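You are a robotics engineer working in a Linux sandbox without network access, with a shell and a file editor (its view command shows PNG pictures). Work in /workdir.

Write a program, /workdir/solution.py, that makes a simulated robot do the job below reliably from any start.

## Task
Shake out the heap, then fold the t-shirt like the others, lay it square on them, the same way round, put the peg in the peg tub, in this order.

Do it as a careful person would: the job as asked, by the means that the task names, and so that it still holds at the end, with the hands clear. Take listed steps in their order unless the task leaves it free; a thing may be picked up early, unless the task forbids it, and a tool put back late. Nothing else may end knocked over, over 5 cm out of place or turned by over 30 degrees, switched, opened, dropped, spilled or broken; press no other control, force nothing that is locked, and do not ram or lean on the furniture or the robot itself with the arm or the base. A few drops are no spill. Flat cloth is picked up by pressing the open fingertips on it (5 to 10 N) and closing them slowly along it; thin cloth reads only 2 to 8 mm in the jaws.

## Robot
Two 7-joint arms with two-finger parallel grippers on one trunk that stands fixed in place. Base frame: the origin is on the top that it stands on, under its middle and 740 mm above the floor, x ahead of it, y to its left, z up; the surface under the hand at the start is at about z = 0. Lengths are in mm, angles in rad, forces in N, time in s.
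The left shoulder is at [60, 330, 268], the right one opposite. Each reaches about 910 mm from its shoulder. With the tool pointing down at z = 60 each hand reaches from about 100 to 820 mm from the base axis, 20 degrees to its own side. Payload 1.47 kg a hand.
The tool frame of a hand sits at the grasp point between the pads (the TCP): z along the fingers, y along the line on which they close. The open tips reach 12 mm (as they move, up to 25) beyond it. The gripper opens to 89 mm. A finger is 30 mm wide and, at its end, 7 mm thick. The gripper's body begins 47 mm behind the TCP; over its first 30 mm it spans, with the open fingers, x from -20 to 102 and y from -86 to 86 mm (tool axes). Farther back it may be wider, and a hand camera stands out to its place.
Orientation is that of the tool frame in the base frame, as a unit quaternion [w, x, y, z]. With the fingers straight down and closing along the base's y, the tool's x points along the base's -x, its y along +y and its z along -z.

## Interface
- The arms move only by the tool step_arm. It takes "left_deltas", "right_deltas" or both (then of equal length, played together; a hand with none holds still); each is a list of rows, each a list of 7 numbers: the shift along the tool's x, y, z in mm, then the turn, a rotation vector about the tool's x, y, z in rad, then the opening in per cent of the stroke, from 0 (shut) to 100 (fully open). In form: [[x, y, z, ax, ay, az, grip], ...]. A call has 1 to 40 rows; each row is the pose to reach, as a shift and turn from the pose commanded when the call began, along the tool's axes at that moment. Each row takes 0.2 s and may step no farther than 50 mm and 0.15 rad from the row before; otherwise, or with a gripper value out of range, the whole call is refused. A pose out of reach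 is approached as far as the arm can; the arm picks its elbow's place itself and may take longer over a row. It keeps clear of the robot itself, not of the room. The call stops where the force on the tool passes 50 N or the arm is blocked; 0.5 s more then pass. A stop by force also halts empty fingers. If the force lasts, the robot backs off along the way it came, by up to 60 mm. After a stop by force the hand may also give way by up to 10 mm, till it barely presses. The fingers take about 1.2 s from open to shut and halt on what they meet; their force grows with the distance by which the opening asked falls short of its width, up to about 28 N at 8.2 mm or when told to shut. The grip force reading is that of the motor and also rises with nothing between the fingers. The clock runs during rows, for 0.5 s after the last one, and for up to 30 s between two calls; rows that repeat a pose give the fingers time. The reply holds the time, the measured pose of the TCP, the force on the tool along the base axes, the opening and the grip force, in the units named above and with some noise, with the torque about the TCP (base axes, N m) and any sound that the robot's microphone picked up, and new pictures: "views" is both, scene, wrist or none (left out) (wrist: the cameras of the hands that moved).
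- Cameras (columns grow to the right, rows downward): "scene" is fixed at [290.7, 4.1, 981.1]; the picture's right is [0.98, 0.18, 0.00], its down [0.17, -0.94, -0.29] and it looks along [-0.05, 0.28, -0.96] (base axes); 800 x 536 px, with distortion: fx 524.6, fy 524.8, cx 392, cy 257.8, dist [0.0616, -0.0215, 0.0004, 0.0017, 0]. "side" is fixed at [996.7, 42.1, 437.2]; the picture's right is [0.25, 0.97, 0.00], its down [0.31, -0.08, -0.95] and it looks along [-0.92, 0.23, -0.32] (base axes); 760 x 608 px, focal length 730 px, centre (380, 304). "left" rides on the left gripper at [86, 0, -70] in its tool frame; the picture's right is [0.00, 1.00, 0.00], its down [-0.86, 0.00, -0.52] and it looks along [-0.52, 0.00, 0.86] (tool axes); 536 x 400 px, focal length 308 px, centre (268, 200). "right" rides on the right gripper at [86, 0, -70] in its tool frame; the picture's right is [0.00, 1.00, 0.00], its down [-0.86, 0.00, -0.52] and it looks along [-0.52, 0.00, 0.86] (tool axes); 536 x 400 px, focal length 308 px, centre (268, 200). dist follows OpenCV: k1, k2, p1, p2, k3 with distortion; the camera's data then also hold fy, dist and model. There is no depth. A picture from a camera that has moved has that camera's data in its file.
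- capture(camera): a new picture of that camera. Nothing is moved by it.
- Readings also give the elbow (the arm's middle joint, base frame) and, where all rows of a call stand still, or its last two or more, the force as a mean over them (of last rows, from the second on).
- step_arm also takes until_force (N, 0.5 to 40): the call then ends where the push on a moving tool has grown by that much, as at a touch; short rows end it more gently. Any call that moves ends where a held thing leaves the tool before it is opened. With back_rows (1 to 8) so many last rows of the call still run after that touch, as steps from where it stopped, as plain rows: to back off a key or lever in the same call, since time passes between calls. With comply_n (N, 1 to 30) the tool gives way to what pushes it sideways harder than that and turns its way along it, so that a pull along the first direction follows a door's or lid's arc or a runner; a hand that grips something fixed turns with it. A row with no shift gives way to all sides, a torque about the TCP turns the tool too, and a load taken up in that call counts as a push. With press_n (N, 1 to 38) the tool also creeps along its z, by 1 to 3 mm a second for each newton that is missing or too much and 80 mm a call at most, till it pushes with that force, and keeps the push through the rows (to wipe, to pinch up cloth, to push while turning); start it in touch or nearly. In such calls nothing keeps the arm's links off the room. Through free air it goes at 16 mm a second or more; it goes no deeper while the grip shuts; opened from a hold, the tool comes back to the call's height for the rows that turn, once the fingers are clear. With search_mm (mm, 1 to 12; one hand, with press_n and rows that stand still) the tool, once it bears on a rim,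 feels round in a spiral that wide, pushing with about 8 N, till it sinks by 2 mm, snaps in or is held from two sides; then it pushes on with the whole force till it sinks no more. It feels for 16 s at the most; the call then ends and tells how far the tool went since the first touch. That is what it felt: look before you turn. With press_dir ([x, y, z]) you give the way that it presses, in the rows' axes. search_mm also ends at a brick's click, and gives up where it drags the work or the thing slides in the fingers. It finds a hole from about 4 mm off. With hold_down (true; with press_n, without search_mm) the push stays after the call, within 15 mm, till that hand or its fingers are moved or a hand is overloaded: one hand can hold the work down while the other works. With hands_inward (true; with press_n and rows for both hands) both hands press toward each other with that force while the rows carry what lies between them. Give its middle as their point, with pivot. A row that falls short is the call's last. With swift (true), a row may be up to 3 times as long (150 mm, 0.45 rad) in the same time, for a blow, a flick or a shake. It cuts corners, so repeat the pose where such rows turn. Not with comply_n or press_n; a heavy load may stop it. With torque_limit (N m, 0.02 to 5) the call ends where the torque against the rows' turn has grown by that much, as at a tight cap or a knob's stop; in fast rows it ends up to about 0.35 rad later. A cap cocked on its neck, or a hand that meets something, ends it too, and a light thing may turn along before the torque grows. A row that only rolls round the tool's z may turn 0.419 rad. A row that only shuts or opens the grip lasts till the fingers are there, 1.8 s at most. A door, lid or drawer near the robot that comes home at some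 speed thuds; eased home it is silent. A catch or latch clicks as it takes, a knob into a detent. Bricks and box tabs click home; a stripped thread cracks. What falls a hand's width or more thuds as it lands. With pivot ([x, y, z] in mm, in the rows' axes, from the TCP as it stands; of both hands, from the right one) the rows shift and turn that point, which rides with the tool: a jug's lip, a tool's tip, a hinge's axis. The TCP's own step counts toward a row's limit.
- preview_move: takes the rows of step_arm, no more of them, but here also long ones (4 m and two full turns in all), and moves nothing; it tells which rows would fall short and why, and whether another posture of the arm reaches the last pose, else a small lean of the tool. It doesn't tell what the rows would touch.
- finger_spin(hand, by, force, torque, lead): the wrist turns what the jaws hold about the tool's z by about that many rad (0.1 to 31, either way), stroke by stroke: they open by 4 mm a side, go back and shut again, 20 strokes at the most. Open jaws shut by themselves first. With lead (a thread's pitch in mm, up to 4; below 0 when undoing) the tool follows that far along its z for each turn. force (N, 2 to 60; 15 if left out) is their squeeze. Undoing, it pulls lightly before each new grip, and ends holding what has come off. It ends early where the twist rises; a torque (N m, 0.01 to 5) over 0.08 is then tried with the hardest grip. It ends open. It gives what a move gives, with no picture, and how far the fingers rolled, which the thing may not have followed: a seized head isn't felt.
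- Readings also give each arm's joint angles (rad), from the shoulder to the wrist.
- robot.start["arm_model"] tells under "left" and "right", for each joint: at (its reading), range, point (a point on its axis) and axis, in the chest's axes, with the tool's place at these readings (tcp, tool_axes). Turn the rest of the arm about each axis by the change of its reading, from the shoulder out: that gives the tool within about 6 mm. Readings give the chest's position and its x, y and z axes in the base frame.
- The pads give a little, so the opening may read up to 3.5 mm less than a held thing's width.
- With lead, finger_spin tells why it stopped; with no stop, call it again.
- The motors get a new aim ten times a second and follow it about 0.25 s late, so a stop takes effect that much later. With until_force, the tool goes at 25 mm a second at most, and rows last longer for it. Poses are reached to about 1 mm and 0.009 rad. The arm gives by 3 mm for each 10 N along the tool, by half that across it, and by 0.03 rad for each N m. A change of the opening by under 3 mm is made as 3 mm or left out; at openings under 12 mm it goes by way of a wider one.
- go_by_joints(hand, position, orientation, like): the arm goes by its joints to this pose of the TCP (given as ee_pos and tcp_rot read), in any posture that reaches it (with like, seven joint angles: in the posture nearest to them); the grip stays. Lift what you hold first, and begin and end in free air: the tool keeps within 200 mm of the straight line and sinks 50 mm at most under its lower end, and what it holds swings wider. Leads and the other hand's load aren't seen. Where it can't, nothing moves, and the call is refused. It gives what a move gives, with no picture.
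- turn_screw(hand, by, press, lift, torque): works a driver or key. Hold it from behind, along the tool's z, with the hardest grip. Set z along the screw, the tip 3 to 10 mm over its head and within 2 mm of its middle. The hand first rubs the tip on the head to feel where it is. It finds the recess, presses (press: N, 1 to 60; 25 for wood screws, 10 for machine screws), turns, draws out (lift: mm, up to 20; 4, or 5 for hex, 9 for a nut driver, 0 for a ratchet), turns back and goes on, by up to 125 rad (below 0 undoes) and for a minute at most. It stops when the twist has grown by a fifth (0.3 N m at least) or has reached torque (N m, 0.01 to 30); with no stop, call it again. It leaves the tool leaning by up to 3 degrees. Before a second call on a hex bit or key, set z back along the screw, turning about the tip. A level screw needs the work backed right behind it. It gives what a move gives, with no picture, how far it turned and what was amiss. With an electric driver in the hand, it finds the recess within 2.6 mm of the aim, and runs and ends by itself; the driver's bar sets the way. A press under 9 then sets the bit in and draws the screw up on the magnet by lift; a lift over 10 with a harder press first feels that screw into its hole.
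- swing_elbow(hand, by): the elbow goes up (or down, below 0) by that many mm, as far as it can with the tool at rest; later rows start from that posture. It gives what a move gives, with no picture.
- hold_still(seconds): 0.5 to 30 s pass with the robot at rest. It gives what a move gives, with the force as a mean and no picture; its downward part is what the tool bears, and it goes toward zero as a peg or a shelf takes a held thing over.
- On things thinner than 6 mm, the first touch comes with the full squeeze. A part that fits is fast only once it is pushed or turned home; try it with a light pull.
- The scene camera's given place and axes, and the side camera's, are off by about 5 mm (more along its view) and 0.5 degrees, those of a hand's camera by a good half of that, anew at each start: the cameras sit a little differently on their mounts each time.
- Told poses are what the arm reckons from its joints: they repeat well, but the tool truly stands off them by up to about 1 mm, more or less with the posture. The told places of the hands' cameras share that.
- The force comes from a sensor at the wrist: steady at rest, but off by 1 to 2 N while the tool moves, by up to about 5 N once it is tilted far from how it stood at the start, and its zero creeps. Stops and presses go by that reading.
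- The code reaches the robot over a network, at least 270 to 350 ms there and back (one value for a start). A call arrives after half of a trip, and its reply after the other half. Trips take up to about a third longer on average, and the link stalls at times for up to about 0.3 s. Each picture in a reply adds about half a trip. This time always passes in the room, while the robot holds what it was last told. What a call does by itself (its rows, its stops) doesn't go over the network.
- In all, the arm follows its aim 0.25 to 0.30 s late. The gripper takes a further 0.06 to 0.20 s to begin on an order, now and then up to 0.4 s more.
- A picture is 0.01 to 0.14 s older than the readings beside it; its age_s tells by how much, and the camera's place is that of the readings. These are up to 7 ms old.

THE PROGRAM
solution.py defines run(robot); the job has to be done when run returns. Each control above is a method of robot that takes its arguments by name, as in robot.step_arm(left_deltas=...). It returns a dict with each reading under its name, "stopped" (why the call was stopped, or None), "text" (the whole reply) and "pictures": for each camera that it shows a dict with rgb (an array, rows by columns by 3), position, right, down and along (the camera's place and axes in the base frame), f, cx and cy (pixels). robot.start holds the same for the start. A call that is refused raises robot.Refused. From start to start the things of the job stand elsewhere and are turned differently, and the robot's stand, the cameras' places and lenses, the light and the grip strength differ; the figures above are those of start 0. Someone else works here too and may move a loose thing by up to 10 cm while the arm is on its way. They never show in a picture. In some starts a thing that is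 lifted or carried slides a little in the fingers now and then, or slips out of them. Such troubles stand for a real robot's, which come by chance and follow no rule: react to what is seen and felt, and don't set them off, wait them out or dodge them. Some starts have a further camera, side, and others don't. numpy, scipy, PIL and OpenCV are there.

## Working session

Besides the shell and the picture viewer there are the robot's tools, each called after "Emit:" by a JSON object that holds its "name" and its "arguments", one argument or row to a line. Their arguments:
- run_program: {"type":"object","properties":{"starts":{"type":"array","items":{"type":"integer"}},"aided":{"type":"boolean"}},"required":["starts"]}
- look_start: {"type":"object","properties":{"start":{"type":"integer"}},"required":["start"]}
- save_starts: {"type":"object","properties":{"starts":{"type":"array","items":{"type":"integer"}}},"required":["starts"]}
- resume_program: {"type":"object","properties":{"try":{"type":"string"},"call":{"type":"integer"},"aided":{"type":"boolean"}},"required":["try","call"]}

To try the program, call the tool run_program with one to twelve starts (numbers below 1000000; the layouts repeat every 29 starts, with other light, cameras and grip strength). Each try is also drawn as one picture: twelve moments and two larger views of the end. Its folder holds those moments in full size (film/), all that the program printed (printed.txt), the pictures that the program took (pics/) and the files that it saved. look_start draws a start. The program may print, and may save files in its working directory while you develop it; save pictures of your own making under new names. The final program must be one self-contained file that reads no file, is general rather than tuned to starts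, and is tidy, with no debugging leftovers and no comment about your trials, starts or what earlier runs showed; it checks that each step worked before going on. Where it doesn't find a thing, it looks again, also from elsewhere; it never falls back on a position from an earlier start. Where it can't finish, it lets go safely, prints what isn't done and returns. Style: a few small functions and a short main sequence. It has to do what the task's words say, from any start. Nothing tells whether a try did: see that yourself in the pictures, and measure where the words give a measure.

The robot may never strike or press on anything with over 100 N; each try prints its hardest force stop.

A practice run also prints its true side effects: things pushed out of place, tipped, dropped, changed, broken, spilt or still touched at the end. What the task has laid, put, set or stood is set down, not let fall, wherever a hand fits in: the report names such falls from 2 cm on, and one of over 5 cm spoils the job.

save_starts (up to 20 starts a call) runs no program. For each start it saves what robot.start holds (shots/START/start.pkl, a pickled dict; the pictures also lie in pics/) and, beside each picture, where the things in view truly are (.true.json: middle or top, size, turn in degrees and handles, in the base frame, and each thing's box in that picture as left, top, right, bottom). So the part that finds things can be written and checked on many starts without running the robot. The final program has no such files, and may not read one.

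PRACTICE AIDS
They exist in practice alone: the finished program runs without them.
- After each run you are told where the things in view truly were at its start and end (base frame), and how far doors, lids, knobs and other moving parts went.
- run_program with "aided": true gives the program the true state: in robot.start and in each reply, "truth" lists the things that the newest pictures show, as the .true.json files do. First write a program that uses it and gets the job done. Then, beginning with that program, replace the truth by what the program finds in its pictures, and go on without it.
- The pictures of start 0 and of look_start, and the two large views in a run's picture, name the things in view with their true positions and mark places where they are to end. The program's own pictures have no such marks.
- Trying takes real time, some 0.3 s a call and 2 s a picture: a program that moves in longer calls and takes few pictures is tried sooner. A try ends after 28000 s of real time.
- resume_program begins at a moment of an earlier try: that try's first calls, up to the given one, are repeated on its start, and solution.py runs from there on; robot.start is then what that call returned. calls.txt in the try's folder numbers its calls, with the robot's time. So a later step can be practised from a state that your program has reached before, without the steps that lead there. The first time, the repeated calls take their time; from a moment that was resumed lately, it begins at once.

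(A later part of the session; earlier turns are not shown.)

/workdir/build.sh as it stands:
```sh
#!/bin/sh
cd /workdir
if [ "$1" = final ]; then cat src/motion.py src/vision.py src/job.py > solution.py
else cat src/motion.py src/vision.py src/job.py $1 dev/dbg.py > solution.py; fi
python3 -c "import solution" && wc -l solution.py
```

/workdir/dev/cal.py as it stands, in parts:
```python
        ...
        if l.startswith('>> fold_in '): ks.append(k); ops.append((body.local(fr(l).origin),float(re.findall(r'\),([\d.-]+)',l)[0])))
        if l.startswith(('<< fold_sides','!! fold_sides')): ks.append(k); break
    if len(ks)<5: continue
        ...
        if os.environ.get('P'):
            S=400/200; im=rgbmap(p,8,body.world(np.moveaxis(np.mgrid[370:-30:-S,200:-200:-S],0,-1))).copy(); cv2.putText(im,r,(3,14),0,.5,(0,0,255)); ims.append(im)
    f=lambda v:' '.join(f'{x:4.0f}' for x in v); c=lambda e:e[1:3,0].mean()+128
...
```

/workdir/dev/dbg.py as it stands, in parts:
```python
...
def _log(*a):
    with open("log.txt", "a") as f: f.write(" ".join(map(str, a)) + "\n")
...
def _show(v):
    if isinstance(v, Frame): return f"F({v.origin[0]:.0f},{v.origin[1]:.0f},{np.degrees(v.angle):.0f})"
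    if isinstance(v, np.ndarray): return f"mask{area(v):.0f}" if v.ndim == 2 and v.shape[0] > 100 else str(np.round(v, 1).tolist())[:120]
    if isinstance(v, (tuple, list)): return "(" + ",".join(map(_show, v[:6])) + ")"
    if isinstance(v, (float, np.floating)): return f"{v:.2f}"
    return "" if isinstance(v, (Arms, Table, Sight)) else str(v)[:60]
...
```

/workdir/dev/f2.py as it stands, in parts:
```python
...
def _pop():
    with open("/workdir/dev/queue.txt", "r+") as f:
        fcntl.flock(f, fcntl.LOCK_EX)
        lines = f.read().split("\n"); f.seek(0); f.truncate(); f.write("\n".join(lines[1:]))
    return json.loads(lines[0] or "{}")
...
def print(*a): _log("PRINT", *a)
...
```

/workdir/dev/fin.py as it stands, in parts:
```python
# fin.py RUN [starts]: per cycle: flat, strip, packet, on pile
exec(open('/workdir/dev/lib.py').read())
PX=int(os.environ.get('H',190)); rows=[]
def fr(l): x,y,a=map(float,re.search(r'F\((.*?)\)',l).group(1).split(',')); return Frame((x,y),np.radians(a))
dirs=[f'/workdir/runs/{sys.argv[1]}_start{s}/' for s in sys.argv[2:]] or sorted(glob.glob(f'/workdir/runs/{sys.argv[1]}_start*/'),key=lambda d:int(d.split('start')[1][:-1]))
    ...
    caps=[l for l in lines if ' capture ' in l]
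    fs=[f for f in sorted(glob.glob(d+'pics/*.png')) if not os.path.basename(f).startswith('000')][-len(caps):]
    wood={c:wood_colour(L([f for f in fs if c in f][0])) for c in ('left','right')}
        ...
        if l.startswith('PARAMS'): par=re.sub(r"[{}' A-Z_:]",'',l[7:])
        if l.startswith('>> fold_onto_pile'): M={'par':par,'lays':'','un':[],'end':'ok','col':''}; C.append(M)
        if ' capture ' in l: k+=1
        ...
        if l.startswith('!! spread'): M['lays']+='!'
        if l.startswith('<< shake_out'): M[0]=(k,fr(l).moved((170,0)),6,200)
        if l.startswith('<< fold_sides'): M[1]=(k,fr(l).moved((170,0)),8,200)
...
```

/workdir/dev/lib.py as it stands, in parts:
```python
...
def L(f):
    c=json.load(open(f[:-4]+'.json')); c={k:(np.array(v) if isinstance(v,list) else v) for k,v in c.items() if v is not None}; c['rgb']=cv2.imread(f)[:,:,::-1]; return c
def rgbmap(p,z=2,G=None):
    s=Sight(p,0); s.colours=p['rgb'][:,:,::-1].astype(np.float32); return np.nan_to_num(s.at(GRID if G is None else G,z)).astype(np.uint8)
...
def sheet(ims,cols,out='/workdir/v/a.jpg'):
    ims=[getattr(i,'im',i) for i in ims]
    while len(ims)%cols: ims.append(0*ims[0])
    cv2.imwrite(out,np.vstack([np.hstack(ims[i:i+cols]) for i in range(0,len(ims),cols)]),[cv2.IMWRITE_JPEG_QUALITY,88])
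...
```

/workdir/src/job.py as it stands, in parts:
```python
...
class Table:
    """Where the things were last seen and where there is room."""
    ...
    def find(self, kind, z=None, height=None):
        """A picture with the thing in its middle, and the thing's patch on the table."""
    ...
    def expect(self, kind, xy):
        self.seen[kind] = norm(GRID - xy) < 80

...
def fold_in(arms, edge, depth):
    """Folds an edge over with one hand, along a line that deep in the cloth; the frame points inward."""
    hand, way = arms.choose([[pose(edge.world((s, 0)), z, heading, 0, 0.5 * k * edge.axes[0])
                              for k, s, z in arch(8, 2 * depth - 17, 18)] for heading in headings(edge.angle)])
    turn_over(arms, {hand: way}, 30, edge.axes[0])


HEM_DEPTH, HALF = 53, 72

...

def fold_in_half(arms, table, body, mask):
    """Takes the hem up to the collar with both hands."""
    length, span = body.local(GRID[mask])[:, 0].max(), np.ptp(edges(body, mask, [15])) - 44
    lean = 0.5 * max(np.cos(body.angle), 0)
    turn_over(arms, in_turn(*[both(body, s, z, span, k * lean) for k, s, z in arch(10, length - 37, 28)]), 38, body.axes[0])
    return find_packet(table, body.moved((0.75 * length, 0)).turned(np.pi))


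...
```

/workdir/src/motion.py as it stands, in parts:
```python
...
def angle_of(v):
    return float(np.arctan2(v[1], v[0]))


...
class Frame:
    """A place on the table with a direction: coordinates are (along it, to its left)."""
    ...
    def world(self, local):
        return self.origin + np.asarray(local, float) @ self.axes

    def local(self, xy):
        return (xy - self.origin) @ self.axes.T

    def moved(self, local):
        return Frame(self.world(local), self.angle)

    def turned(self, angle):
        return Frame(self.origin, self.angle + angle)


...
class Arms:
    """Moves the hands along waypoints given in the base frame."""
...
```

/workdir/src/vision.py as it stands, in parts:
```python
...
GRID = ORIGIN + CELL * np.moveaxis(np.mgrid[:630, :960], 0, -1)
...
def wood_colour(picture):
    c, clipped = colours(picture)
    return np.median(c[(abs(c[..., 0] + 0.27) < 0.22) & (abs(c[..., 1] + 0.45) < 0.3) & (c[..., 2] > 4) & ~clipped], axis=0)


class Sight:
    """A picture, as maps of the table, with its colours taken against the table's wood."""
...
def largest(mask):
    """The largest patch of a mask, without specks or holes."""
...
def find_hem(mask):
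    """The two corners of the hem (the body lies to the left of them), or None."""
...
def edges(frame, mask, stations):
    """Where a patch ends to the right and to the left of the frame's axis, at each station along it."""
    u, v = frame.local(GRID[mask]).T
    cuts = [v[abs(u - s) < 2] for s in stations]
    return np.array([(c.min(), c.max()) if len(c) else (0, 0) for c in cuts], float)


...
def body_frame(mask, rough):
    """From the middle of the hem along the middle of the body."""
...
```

View /workdir/v/a.jpg

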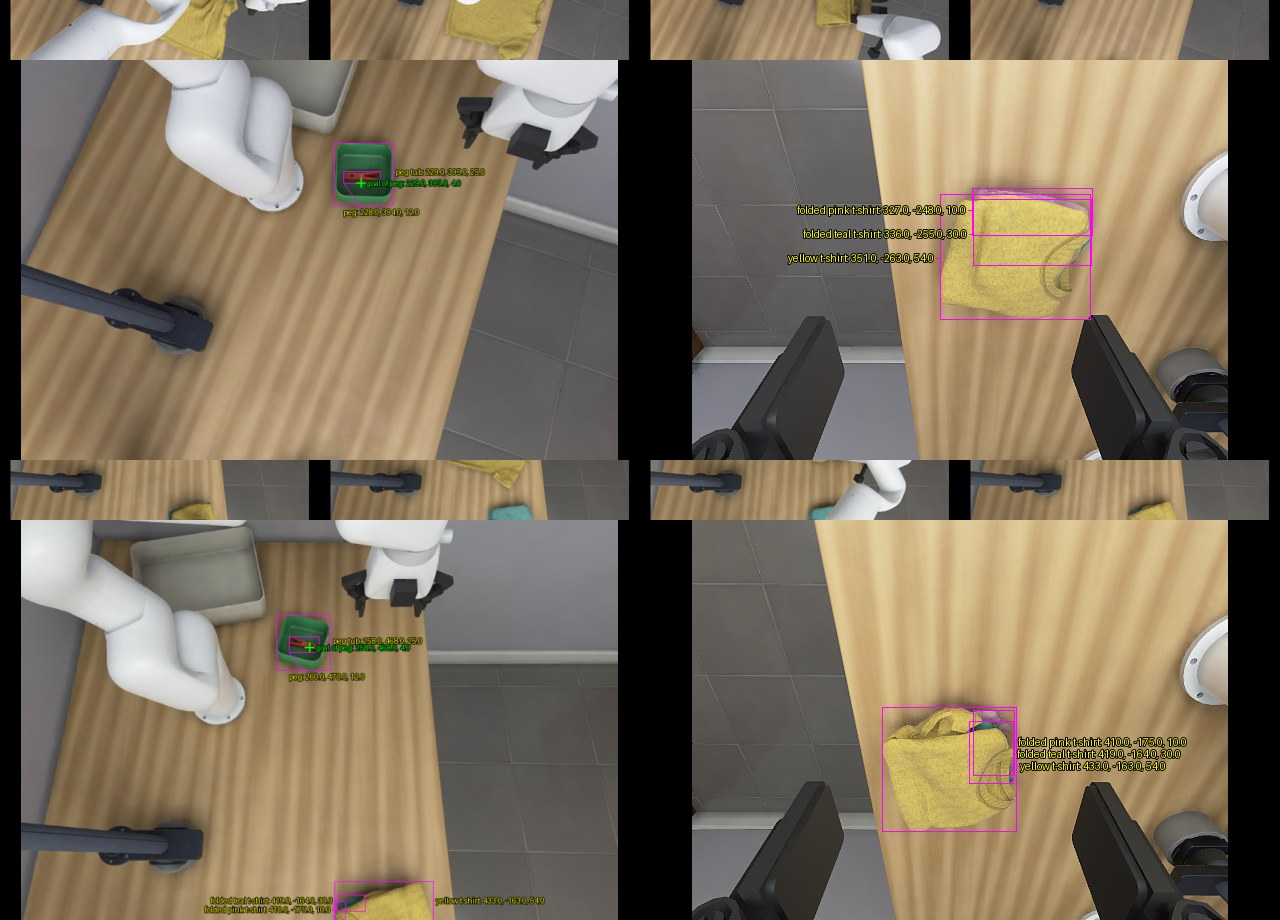

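```bash
cd /workdir && sed -i 's/S=400\/200; im/S=400\/260; im/' dev/cal.py && P=1 python3 dev/cal.py 027 28 5 13 12; awk '/>> fold_sides/{f=1} f&&/^(>>|[0-9]+ (step|go_b))/{print} /<< fold_sides/{exit}' runs/027_start28/log.txt | cut -c1-110 | grep -vE "go_b" | awk '/>> fold_in/{n++} n==1||n==3'
```

```text
 28 near L   76   76   78   80   78   74   72 | W  150  156  158  162  153  152  141 | sleeves (241,161)d89 (233,-155)d83
  5 near L   76   78   81   81   79   77   71 | W  142  150  157  157  155  152  142 | sleeves (230,159)d86 (221,-145)d73
 13 near L   66   70   74   75   73   72   69 | W  146  152  156  160  159  153  144 | sleeves (222,154)d81 (223,-140)d69
 12 near L   62   67   69   70   68   67   66 | W  140  145  152  155  150  144  134 | sleeves (219,149)d75 (221,-157)d86
>> fold_in (,F(247,325,-101),53)
99 step 217.4 l[257, 317, 182] F[0.2, -0.6, -0.4] w26.5 e[-30, 337, 552]  [[164, 78, 2], [207, 326, 7], [494, 
100 step 219.0 l[252, 317, 85] F[0.1, -0.5, -0.1] w26.5 e[-39, 338, 549]  [[164, 78, 2], [207, 326, 7], [494, 
101 step 222.0 l[250, 316, 30] F[0.0, -0.5, -0.2] w26.5 e[-2, 335, 559]  [[164, 78, 2], [207, 326, 7], [494, 2
102 step 229.8 l[251, 316, 28] F[0.0, 0.0, 8.1] w2.7 e[1, 335, 560]  [[162, 84, 2], [212, 332, 11], [496, 288,
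103 step 232.2 l[227, 226, 38] F[-0.1, -0.7, -0.2] w2.0 e[-4, 305, 558]  [[162, 81, 2], [189, 240, 15], [467, 
104 step 235.8 l[217, 178, 162] F[0.5, -0.6, -0.2] w21.1 e[-78, 355, 531]  [[162, 81, 2], [189, 241, 14], [468
106 step 239.8 l[309, 126, 446] F[-0.2, -0.8, -0.1] w88.9 e[9, 391, 555]  [[162, 81, 2], [189, 241, 14], [468,
>> fold_in (,F(198,74,79),53)
119 step 271.0 l[201, 81, 185] F[0.1, -0.3, -0.2] w26.9 e[-70, 370, 533]  [[162, 81, 2], [189, 241, 15], [442,
120 step 272.5 l[199, 82, 86] F[-0.1, -0.5, -0.3] w26.9 e[-31, 346, 551]  [[162, 81, 2], [189, 241, 15], [442,
121 step 275.5 l[200, 82, 31] F[0.3, -0.5, 0.0] w26.9 e[30, 306, 563]  [[162, 81, 2], [189, 241, 15], [442, 16
122 step 282.9 l[201, 82, 27] F[0.2, 0.3, 7.4] w3.9 e[37, 301, 563]  [[165, 81, 2], [185, 232, 15], [439, 161,
123 step 285.4 l[221, 174, 36] F[-0.2, -0.6, -0.2] w3.9 e[36, 348, 564]  [[180, 164, 23], [184, 234, 15], [436
124 step 288.8 l[243, 219, 158] F[0.2, -0.5, -0.3] w20.7 e[-26, 358, 552]  [[182, 180, 21], [184, 233, 15], [4
126 step 293.5 l[307, 99, 446] F[0.0, -0.7, -0.2] w83.1 e[23, 377, 560]  [[182, 180, 21], [184, 233, 15], [437
```

View /workdir/v/a.jpg

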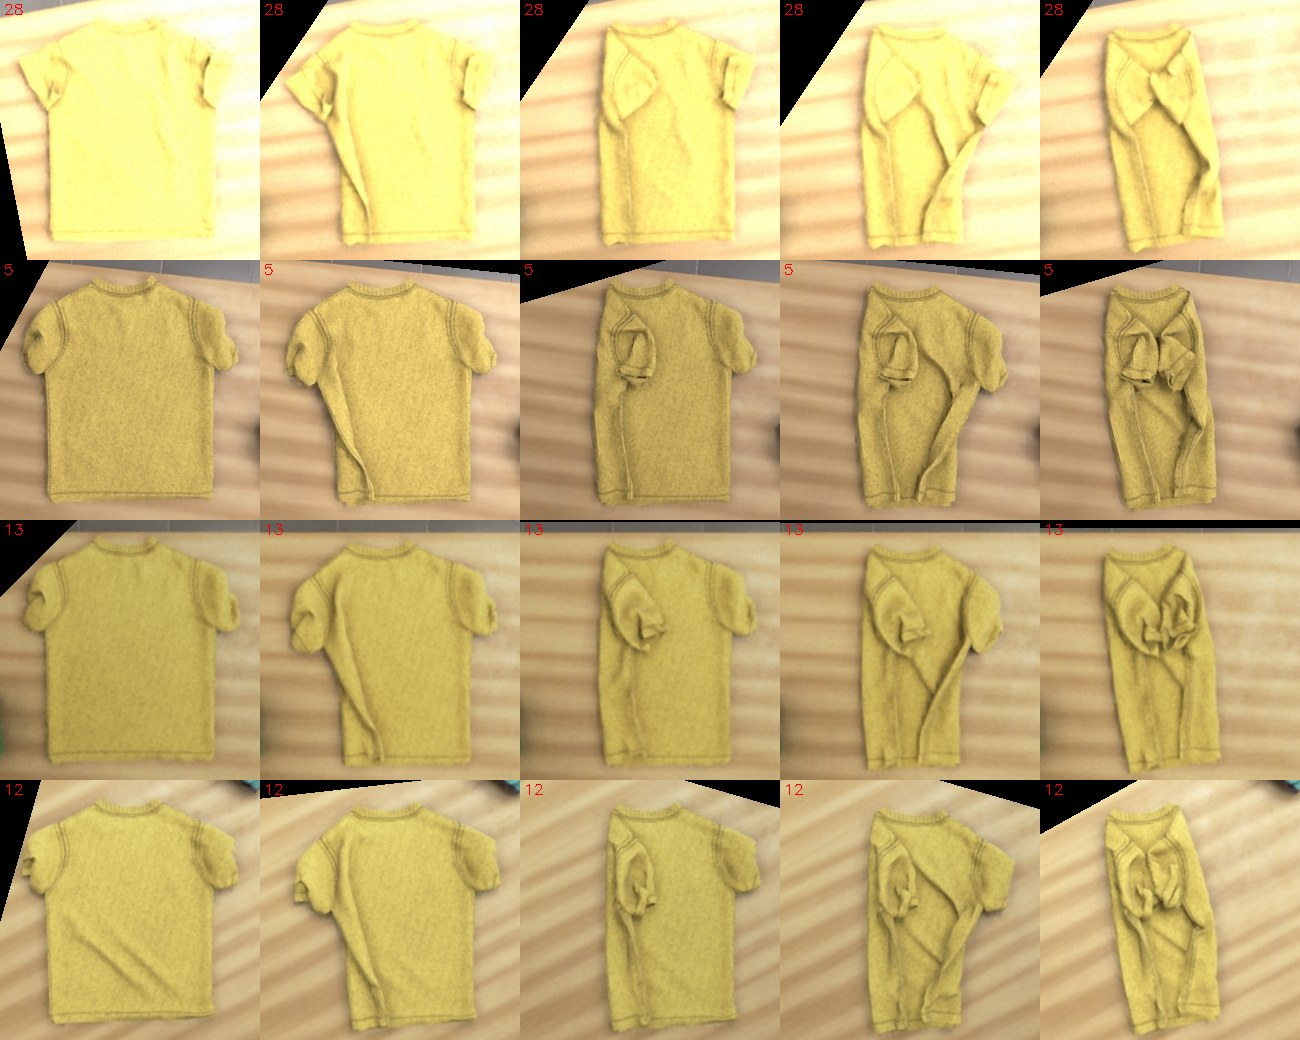

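```bash
cd /workdir && python3 - <<'E'
j=open('src/job.py').read()
old=j[j.index('HEM_DEPTH, HALF = 53, 72'):j.index('def fold_in_half')]
new='''HEM, SLEEVE, WHOLE = (27, 43), (150, 400), (0, 400)      # parts of a side, measured from the hem
ORDER = [(1, HEM), (1, SLEEVE), (1, WHOLE), (-1, SLEEVE), (-1, HEM), (-1, WHOLE)]
GAIN, HALF = 0.95, 62


def fold_sides(arms, table, body, mask):
    """Folds in what lies outside the strip, part by part; gives the strip's frame and patch."""
    for side, (first, last) in ORDER:
        u, v = body.local(GRID[mask]).T * [[1], [side]]
        out = (first < u) & (u < last) & (v > 95)
        if out.sum() > 40:
            station = u[out & (v > v[out].max() - 40)].mean()
            edge = v[abs(u - station) < 8].max()
            fold_in(arms, body.moved((station, side * edge)).turned(-side * np.pi / 2), GAIN * (edge - HALF))
            mask = table.find("shirt", z=8)[1]
    return body_frame(mask, body), mask


'''
j=j.replace(old,new)
open('src/job.py','w').write(j)
E
cat > dev/f3.py <<'E'

import json, fcntl
def _pop():
    with open("/workdir/dev/queue.txt", "r+") as f:
        fcntl.flock(f, fcntl.LOCK_EX)
        lines = f.read().split("\n"); f.seek(0); f.truncate(); f.write("\n".join(lines[1:]))
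    return lines[0]
def run(robot):
    arms = Arms(robot); table = Table(arms)
    P = _pop(); _log("PARAMS", "{}"); _log("SET", P); exec(P, globals())
    table.sight("left"); table.sight("right"); table.expect("shirt", np.array([350., 120.]))
    _log(">> fold_onto_pile")
    sight, mask = table.find("shirt"); hem = find_hem(mask)
    body = body_frame(mask, Frame(hem.mean(axis=0), angle_of(hem[1] - hem[0]) + np.pi / 2)); _log("<< shake_out", _show(body))
    strip, mask = fold_sides(arms, table, body, mask)
E
printf 'pass\npass\npass\npass\npass\npass\n' > dev/queue.txt; ./build.sh dev/f3.py
for s in 28 5 13 14 21 24 25; do echo -n "$s: "; awk '/^[0-9]+ /{n=$1} /<< shake_out/{print n; exit}' runs/027_start$s/log.txt; done; sed -n 95,99p runs/027_start28/calls.txt | cut -c1-80;  grep -E "^9[5-9] " runs/027_start28/log.txt | cut -c1-50
```

```text
949 solution.py
28: 97
5: 76
13: 76
14: 76
21: 97
24: 76
25: 139
95 210.2 s go_by_joints
96 211.6 s step_arm
97 211.9 s capture
98 216.1 s go_by_joints
99 217.4 s step_arm
95 go_b 210.2 l[351, 108, 446] F[0.2, -0.6, -0.5] 
96 step 211.6 l[351, 107, 446] F[-0.1, -0.8, -0.4]
97 capture {'camera': 'left'}
98 go_b 216.1 l[256, 316, 182] F[0.1, -0.6, 0.0] w
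99 step 217.4 l[257, 317, 182] F[0.2, -0.6, -0.4] 
```

Emit:
{"name": "resume_program", "arguments": {
  "try": "027_start28",
  "call": 97
}}

```text
start 28: the program ran to its end; ended at 326 s after 52 calls; force stops 0; side effects: none; picture: runs/028_start28/film.png
truly, at the start (base frame, mm): yellow t-shirt middle [328.0, 122.0, 32.0], its own corners (two of the hem, then the upper outer ends) [[383.0, 158.0, 2.0], [344.0, 143.0, 2.0], [249.0, 171.0, 4.0], [364.0, 30.0, 1.0]], the middle of its top edge [248.0, 77.0, 9.0], 25% lying open; peg middle [426.0, 432.0, 8.0], turned 92.0 degrees; peg tub top [258.0, 468.0, 4.0], turned 74.0 degrees; peg tub middle [258.0, 468.0, 25.0], turned 74.0 degrees; folded teal t-shirt middle [418.0, -164.0, 30.0], turned 102.0 degrees; folded pink t-shirt middle [409.0, -175.0, 10.0], turned 99.0 degrees
truly, at the end (base frame, mm): yellow t-shirt middle [362.0, 191.0, 9.0], its own corners (two of the hem, then the upper outer ends) [[233.0, 172.0, 9.0], [191.0, 212.0, 15.0], [443.0, 181.0, 7.0], [454.0, 198.0, 21.0]], the middle of its top edge [520.0, 186.0, 2.0], 50% lying open; peg middle [426.0, 432.0, 8.0], turned 92.0 degrees; peg tub top [258.0, 468.0, 4.0], turned 74.0 degrees; folded teal t-shirt middle [418.0, -164.0, 30.0], turned 102.0 degrees; folded pink t-shirt middle [409.0, -175.0, 10.0], turned 99.0 degrees
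```

Emit:
{"name": "resume_program", "arguments": {
  "try": "027_start5",
  "call": 76
}}

```text
start 5: the program ran to its end; ended at 296 s after 49 calls; force stops 0; side effects: none; picture: runs/029_start5/film.png
truly, at the start (base frame, mm): yellow t-shirt middle [278.0, 72.0, 32.0], its own corners (two of the hem, then the upper outer ends) [[333.0, 108.0, 2.0], [294.0, 93.0, 2.0], [199.0, 121.0, 4.0], [314.0, -20.0, 1.0]], the middle of its top edge [198.0, 27.0, 9.0], 25% lying open; peg middle [372.0, 420.0, 8.0], turned 90.0 degrees; peg tub top [218.0, 358.0, 4.0], turned 102.0 degrees; peg tub middle [218.0, 358.0, 25.0], turned 102.0 degrees
truly, at the end (base frame, mm): yellow t-shirt middle [328.0, 56.0, 8.0], its own corners (two of the hem, then the upper outer ends) [[194.0, -1.0, 10.0], [162.0, 43.0, 18.0], [356.0, 48.0, 9.0], [391.0, 44.0, 20.0]], the middle of its top edge [485.0, 83.0, 2.0], 52% lying open; peg middle [372.0, 420.0, 8.0], turned 90.0 degrees; peg tub top [218.0, 358.0, 4.0], turned 102.0 degrees; folded teal t-shirt middle [266.0, -261.0, 30.0], turned 126.0 degrees; folded pink t-shirt middle [264.0, -268.0, 10.0], turned 124.0 degrees
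```

```bash
cd /workdir && cat > dev/steps.py <<'E'
# steps.py run:start ... : picture after each fold_in
exec(open('/workdir/dev/lib.py').read())
def fr(l): x,y,a=map(float,re.search(r'F\((.*?)\)',l).group(1).split(',')); return Frame((x,y),np.radians(a))
st=np.array([12,50,100,150,200,240,280]); ims=[]; K=int(os.environ.get('K',3))
for a in sys.argv[1:]:
    d='/workdir/runs/%s_start%s/'%tuple(a.split(':')); lines=open(d+'log.txt').read().split('\n'); caps=[l for l in lines if ' capture ' in l]
    fs=[f for f in sorted(glob.glob(d+'pics/*.png')) if not os.path.basename(f).startswith('000')][-len(caps):]
    wood={c:wood_colour(L([f for f in fs if c in f][0])) for c in ('left','right')}
    k=-1; ks=[]
    for l in lines:
        if ' capture ' in l: k+=1
        if l.startswith('<< shake_out'): body=fr(l); ks=[]
        if l.startswith('>> fold_in '): ks.append(k)
        if l.startswith(('<< fold_sides','!! fold_sides')): ks.append(k); break
    for k in ks[-K:]:
        p=L(fs[k]); m=largest(Sight(p,wood['left' if 'left' in fs[k] else 'right']).mask('shirt',8)); S=400/260
        im=rgbmap(p,8,body.world(np.moveaxis(np.mgrid[370:-30:-S,140:-190:-S],0,-1))).copy(); cv2.putText(im,a,(3,14),0,.5,(0,0,255)); ims.append(im)
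    print(a,len(ks)-1,np.diff(edges(body,m,st))[:,0].round())
sheet(ims,int(os.environ.get('N',6)))
E
python3 dev/steps.py 028:28 029:5
```

```text
028:28 4 [116. 135. 141. 144. 141. 133. 130.]
029:5 4 [139. 146. 154. 151. 143. 142. 136.]
```

View /workdir/v/a.jpg

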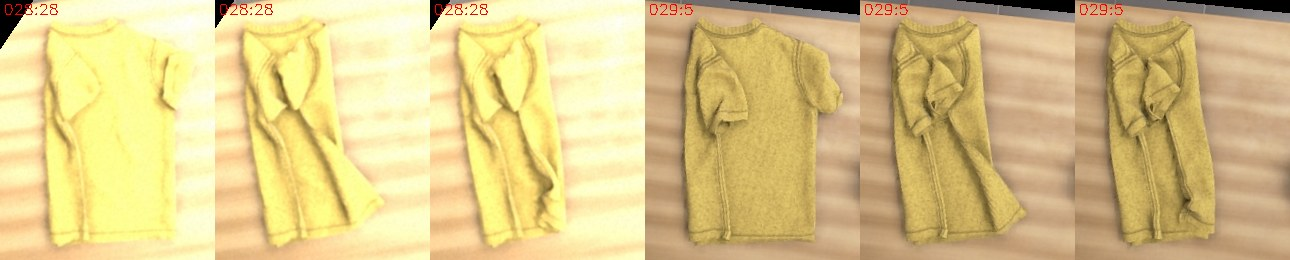

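```bash
cd /workdir && for s in 5 12 13 14 21 24 25 28; do awk -v s=$s '{if(match($0,/top [0-9.]+/)) t=substr($0,RSTART+4,RLENGTH-4)} /<< shake_out/{printf "%s flat %s",s,t} /<< fold_sides/{printf " strip %s",t} /<< fold_in_half/{printf " packet %s",t} /== folded_shirt/{n++; if(n%2==0) printf " pile %s\n",t}' runs/027_start$s/log.txt; done; grep -o "top [0-9.]*" runs/029_start5/log.txt | tail -1; grep -o "top [0-9.]*" runs/028_start28/log.txt | tail -1
```

```text
5 flat 29.0 strip 38.0 packet 42.0 pile 75.0
5 flat 24.0 strip 40.0 packet 39.0 pile 76.0
12 flat 33.0 strip 37.0 packet 39.0 pile 76.0
13 flat 30.0 strip 38.0 packet 38.0 pile 80.0
13 flat 33.0 strip 41.0 packet 43.0 pile 77.0
14 flat 19.0 strip 35.0 packet 40.0 pile 76.0
14 flat 31.0 strip 38.0 packet 43.0 pile 77.0
21 flat 25.0 strip 31.0 packet 32.0 pile 73.0
21 flat 27.0 strip 37.0 packet 38.0 pile 75.0
24 flat 30.0 strip 36.0 packet 39.0 pile 76.0
25 flat 27.0 strip 43.0 packet 43.0 pile 73.0
25 flat 28.0 strip 39.0 packet 37.0 pile 71.0
28 flat 30.0 strip 36.0 packet 38.0 pile 73.0
28 flat 27.0 strip 38.0 packet 39.0 pile 76.0
```

```bash
cd /workdir && sed -i 's/^ORDER = .*/ORDER = [(1, HEM), (1, SLEEVE), (1, WHOLE), (-1, HEM), (-1, SLEEVE), (-1, WHOLE)]/' src/job.py && cat > dev/queue.txt <<'E'
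ORDER = [(s, p) for s in (1, -1) for p in ((62, 78), SLEEVE, WHOLE)]
ORDER = [(s, p) for s in (1, -1) for p in ((102, 118), SLEEVE, HEM)]
pass
E
./build.sh dev/f3.py
```

```text
949 solution.py
```

Emit:
{"name": "resume_program", "arguments": {
  "try": "027_start5",
  "call": 76
}}

```text
start 5: the program ran to its end; ended at 291 s after 49 calls; force stops 0; side effects: none; picture: runs/030_start5/film.png
truly, at the start (base frame, mm): yellow t-shirt middle [278.0, 72.0, 32.0], its own corners (two of the hem, then the upper outer ends) [[333.0, 108.0, 2.0], [294.0, 93.0, 2.0], [199.0, 121.0, 4.0], [314.0, -20.0, 1.0]], the middle of its top edge [198.0, 27.0, 9.0], 25% lying open; peg middle [372.0, 420.0, 8.0], turned 90.0 degrees; peg tub top [218.0, 358.0, 4.0], turned 102.0 degrees; peg tub middle [218.0, 358.0, 25.0], turned 102.0 degrees
truly, at the end (base frame, mm): yellow t-shirt middle [318.0, 50.0, 9.0], its own corners (two of the hem, then the upper outer ends) [[166.0, 19.0, 13.0], [162.0, 52.0, 16.0], [340.0, 66.0, 18.0], [365.0, 12.0, 16.0]], the middle of its top edge [476.0, 65.0, 2.0], 53% lying open; peg middle [372.0, 420.0, 8.0], turned 90.0 degrees; peg tub top [218.0, 358.0, 4.0], turned 102.0 degrees; folded teal t-shirt middle [266.0, -261.0, 30.0], turned 126.0 degrees; folded pink t-shirt middle [264.0, -268.0, 10.0], turned 124.0 degrees
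```

Emit:
{"name": "resume_program", "arguments": {
  "try": "027_start5",
  "call": 76
}}

```text
start 5: the program ran to its end; ended at 289 s after 49 calls; force stops 0; side effects: none; picture: runs/031_start5/film.png
truly, at the start (base frame, mm): yellow t-shirt middle [278.0, 72.0, 32.0], its own corners (two of the hem, then the upper outer ends) [[333.0, 108.0, 2.0], [294.0, 93.0, 2.0], [199.0, 121.0, 4.0], [314.0, -20.0, 1.0]], the middle of its top edge [198.0, 27.0, 9.0], 25% lying open; peg middle [372.0, 420.0, 8.0], turned 90.0 degrees; peg tub top [218.0, 358.0, 4.0], turned 102.0 degrees; peg tub middle [218.0, 358.0, 25.0], turned 102.0 degrees
truly, at the end (base frame, mm): yellow t-shirt middle [322.0, 43.0, 10.0], its own corners (two of the hem, then the upper outer ends) [[201.0, -53.0, 9.0], [198.0, 120.0, 2.0], [340.0, 54.0, 13.0], [362.0, 4.0, 26.0]], the middle of its top edge [481.0, 63.0, 2.0], 48% lying open; peg middle [372.0, 420.0, 8.0], turned 90.0 degrees; peg tub top [218.0, 358.0, 4.0], turned 102.0 degrees; folded teal t-shirt middle [266.0, -261.0, 30.0], turned 126.0 degrees; folded pink t-shirt middle [264.0, -268.0, 10.0], turned 124.0 degrees
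```

Emit:
{"name": "resume_program", "arguments": {
  "try": "027_start5",
  "call": 76
}}

```text
start 5: the program ran to its end; ended at 301 s after 55 calls; force stops 0; side effects: none; picture: runs/032_start5/film.png
truly, at the start (base frame, mm): yellow t-shirt middle [278.0, 72.0, 32.0], its own corners (two of the hem, then the upper outer ends) [[333.0, 108.0, 2.0], [294.0, 93.0, 2.0], [199.0, 121.0, 4.0], [314.0, -20.0, 1.0]], the middle of its top edge [198.0, 27.0, 9.0], 25% lying open; peg middle [372.0, 420.0, 8.0], turned 90.0 degrees; peg tub top [218.0, 358.0, 4.0], turned 102.0 degrees; peg tub middle [218.0, 358.0, 25.0], turned 102.0 degrees
truly, at the end (base frame, mm): yellow t-shirt middle [318.0, 58.0, 9.0], its own corners (two of the hem, then the upper outer ends) [[163.0, 20.0, 13.0], [152.0, 39.0, 16.0], [345.0, 74.0, 17.0], [371.0, 34.0, 27.0]], the middle of its top edge [474.0, 93.0, 2.0], 49% lying open; peg middle [372.0, 420.0, 8.0], turned 90.0 degrees; peg tub top [218.0, 358.0, 4.0], turned 102.0 degrees; folded teal t-shirt middle [266.0, -261.0, 30.0], turned 126.0 degrees; folded pink t-shirt middle [264.0, -268.0, 10.0], turned 124.0 degrees
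```

```bash
cd /workdir && K=4 N=4 python3 dev/steps.py 030:5 031:5 032:5
```

```text
030:5 4 [136. 145. 148. 166. 173. 162. 143.]
031:5 4 [131. 160. 127. 142. 144. 137. 130.]
032:5 4 [132. 136. 142. 143. 143. 137. 131.]
```

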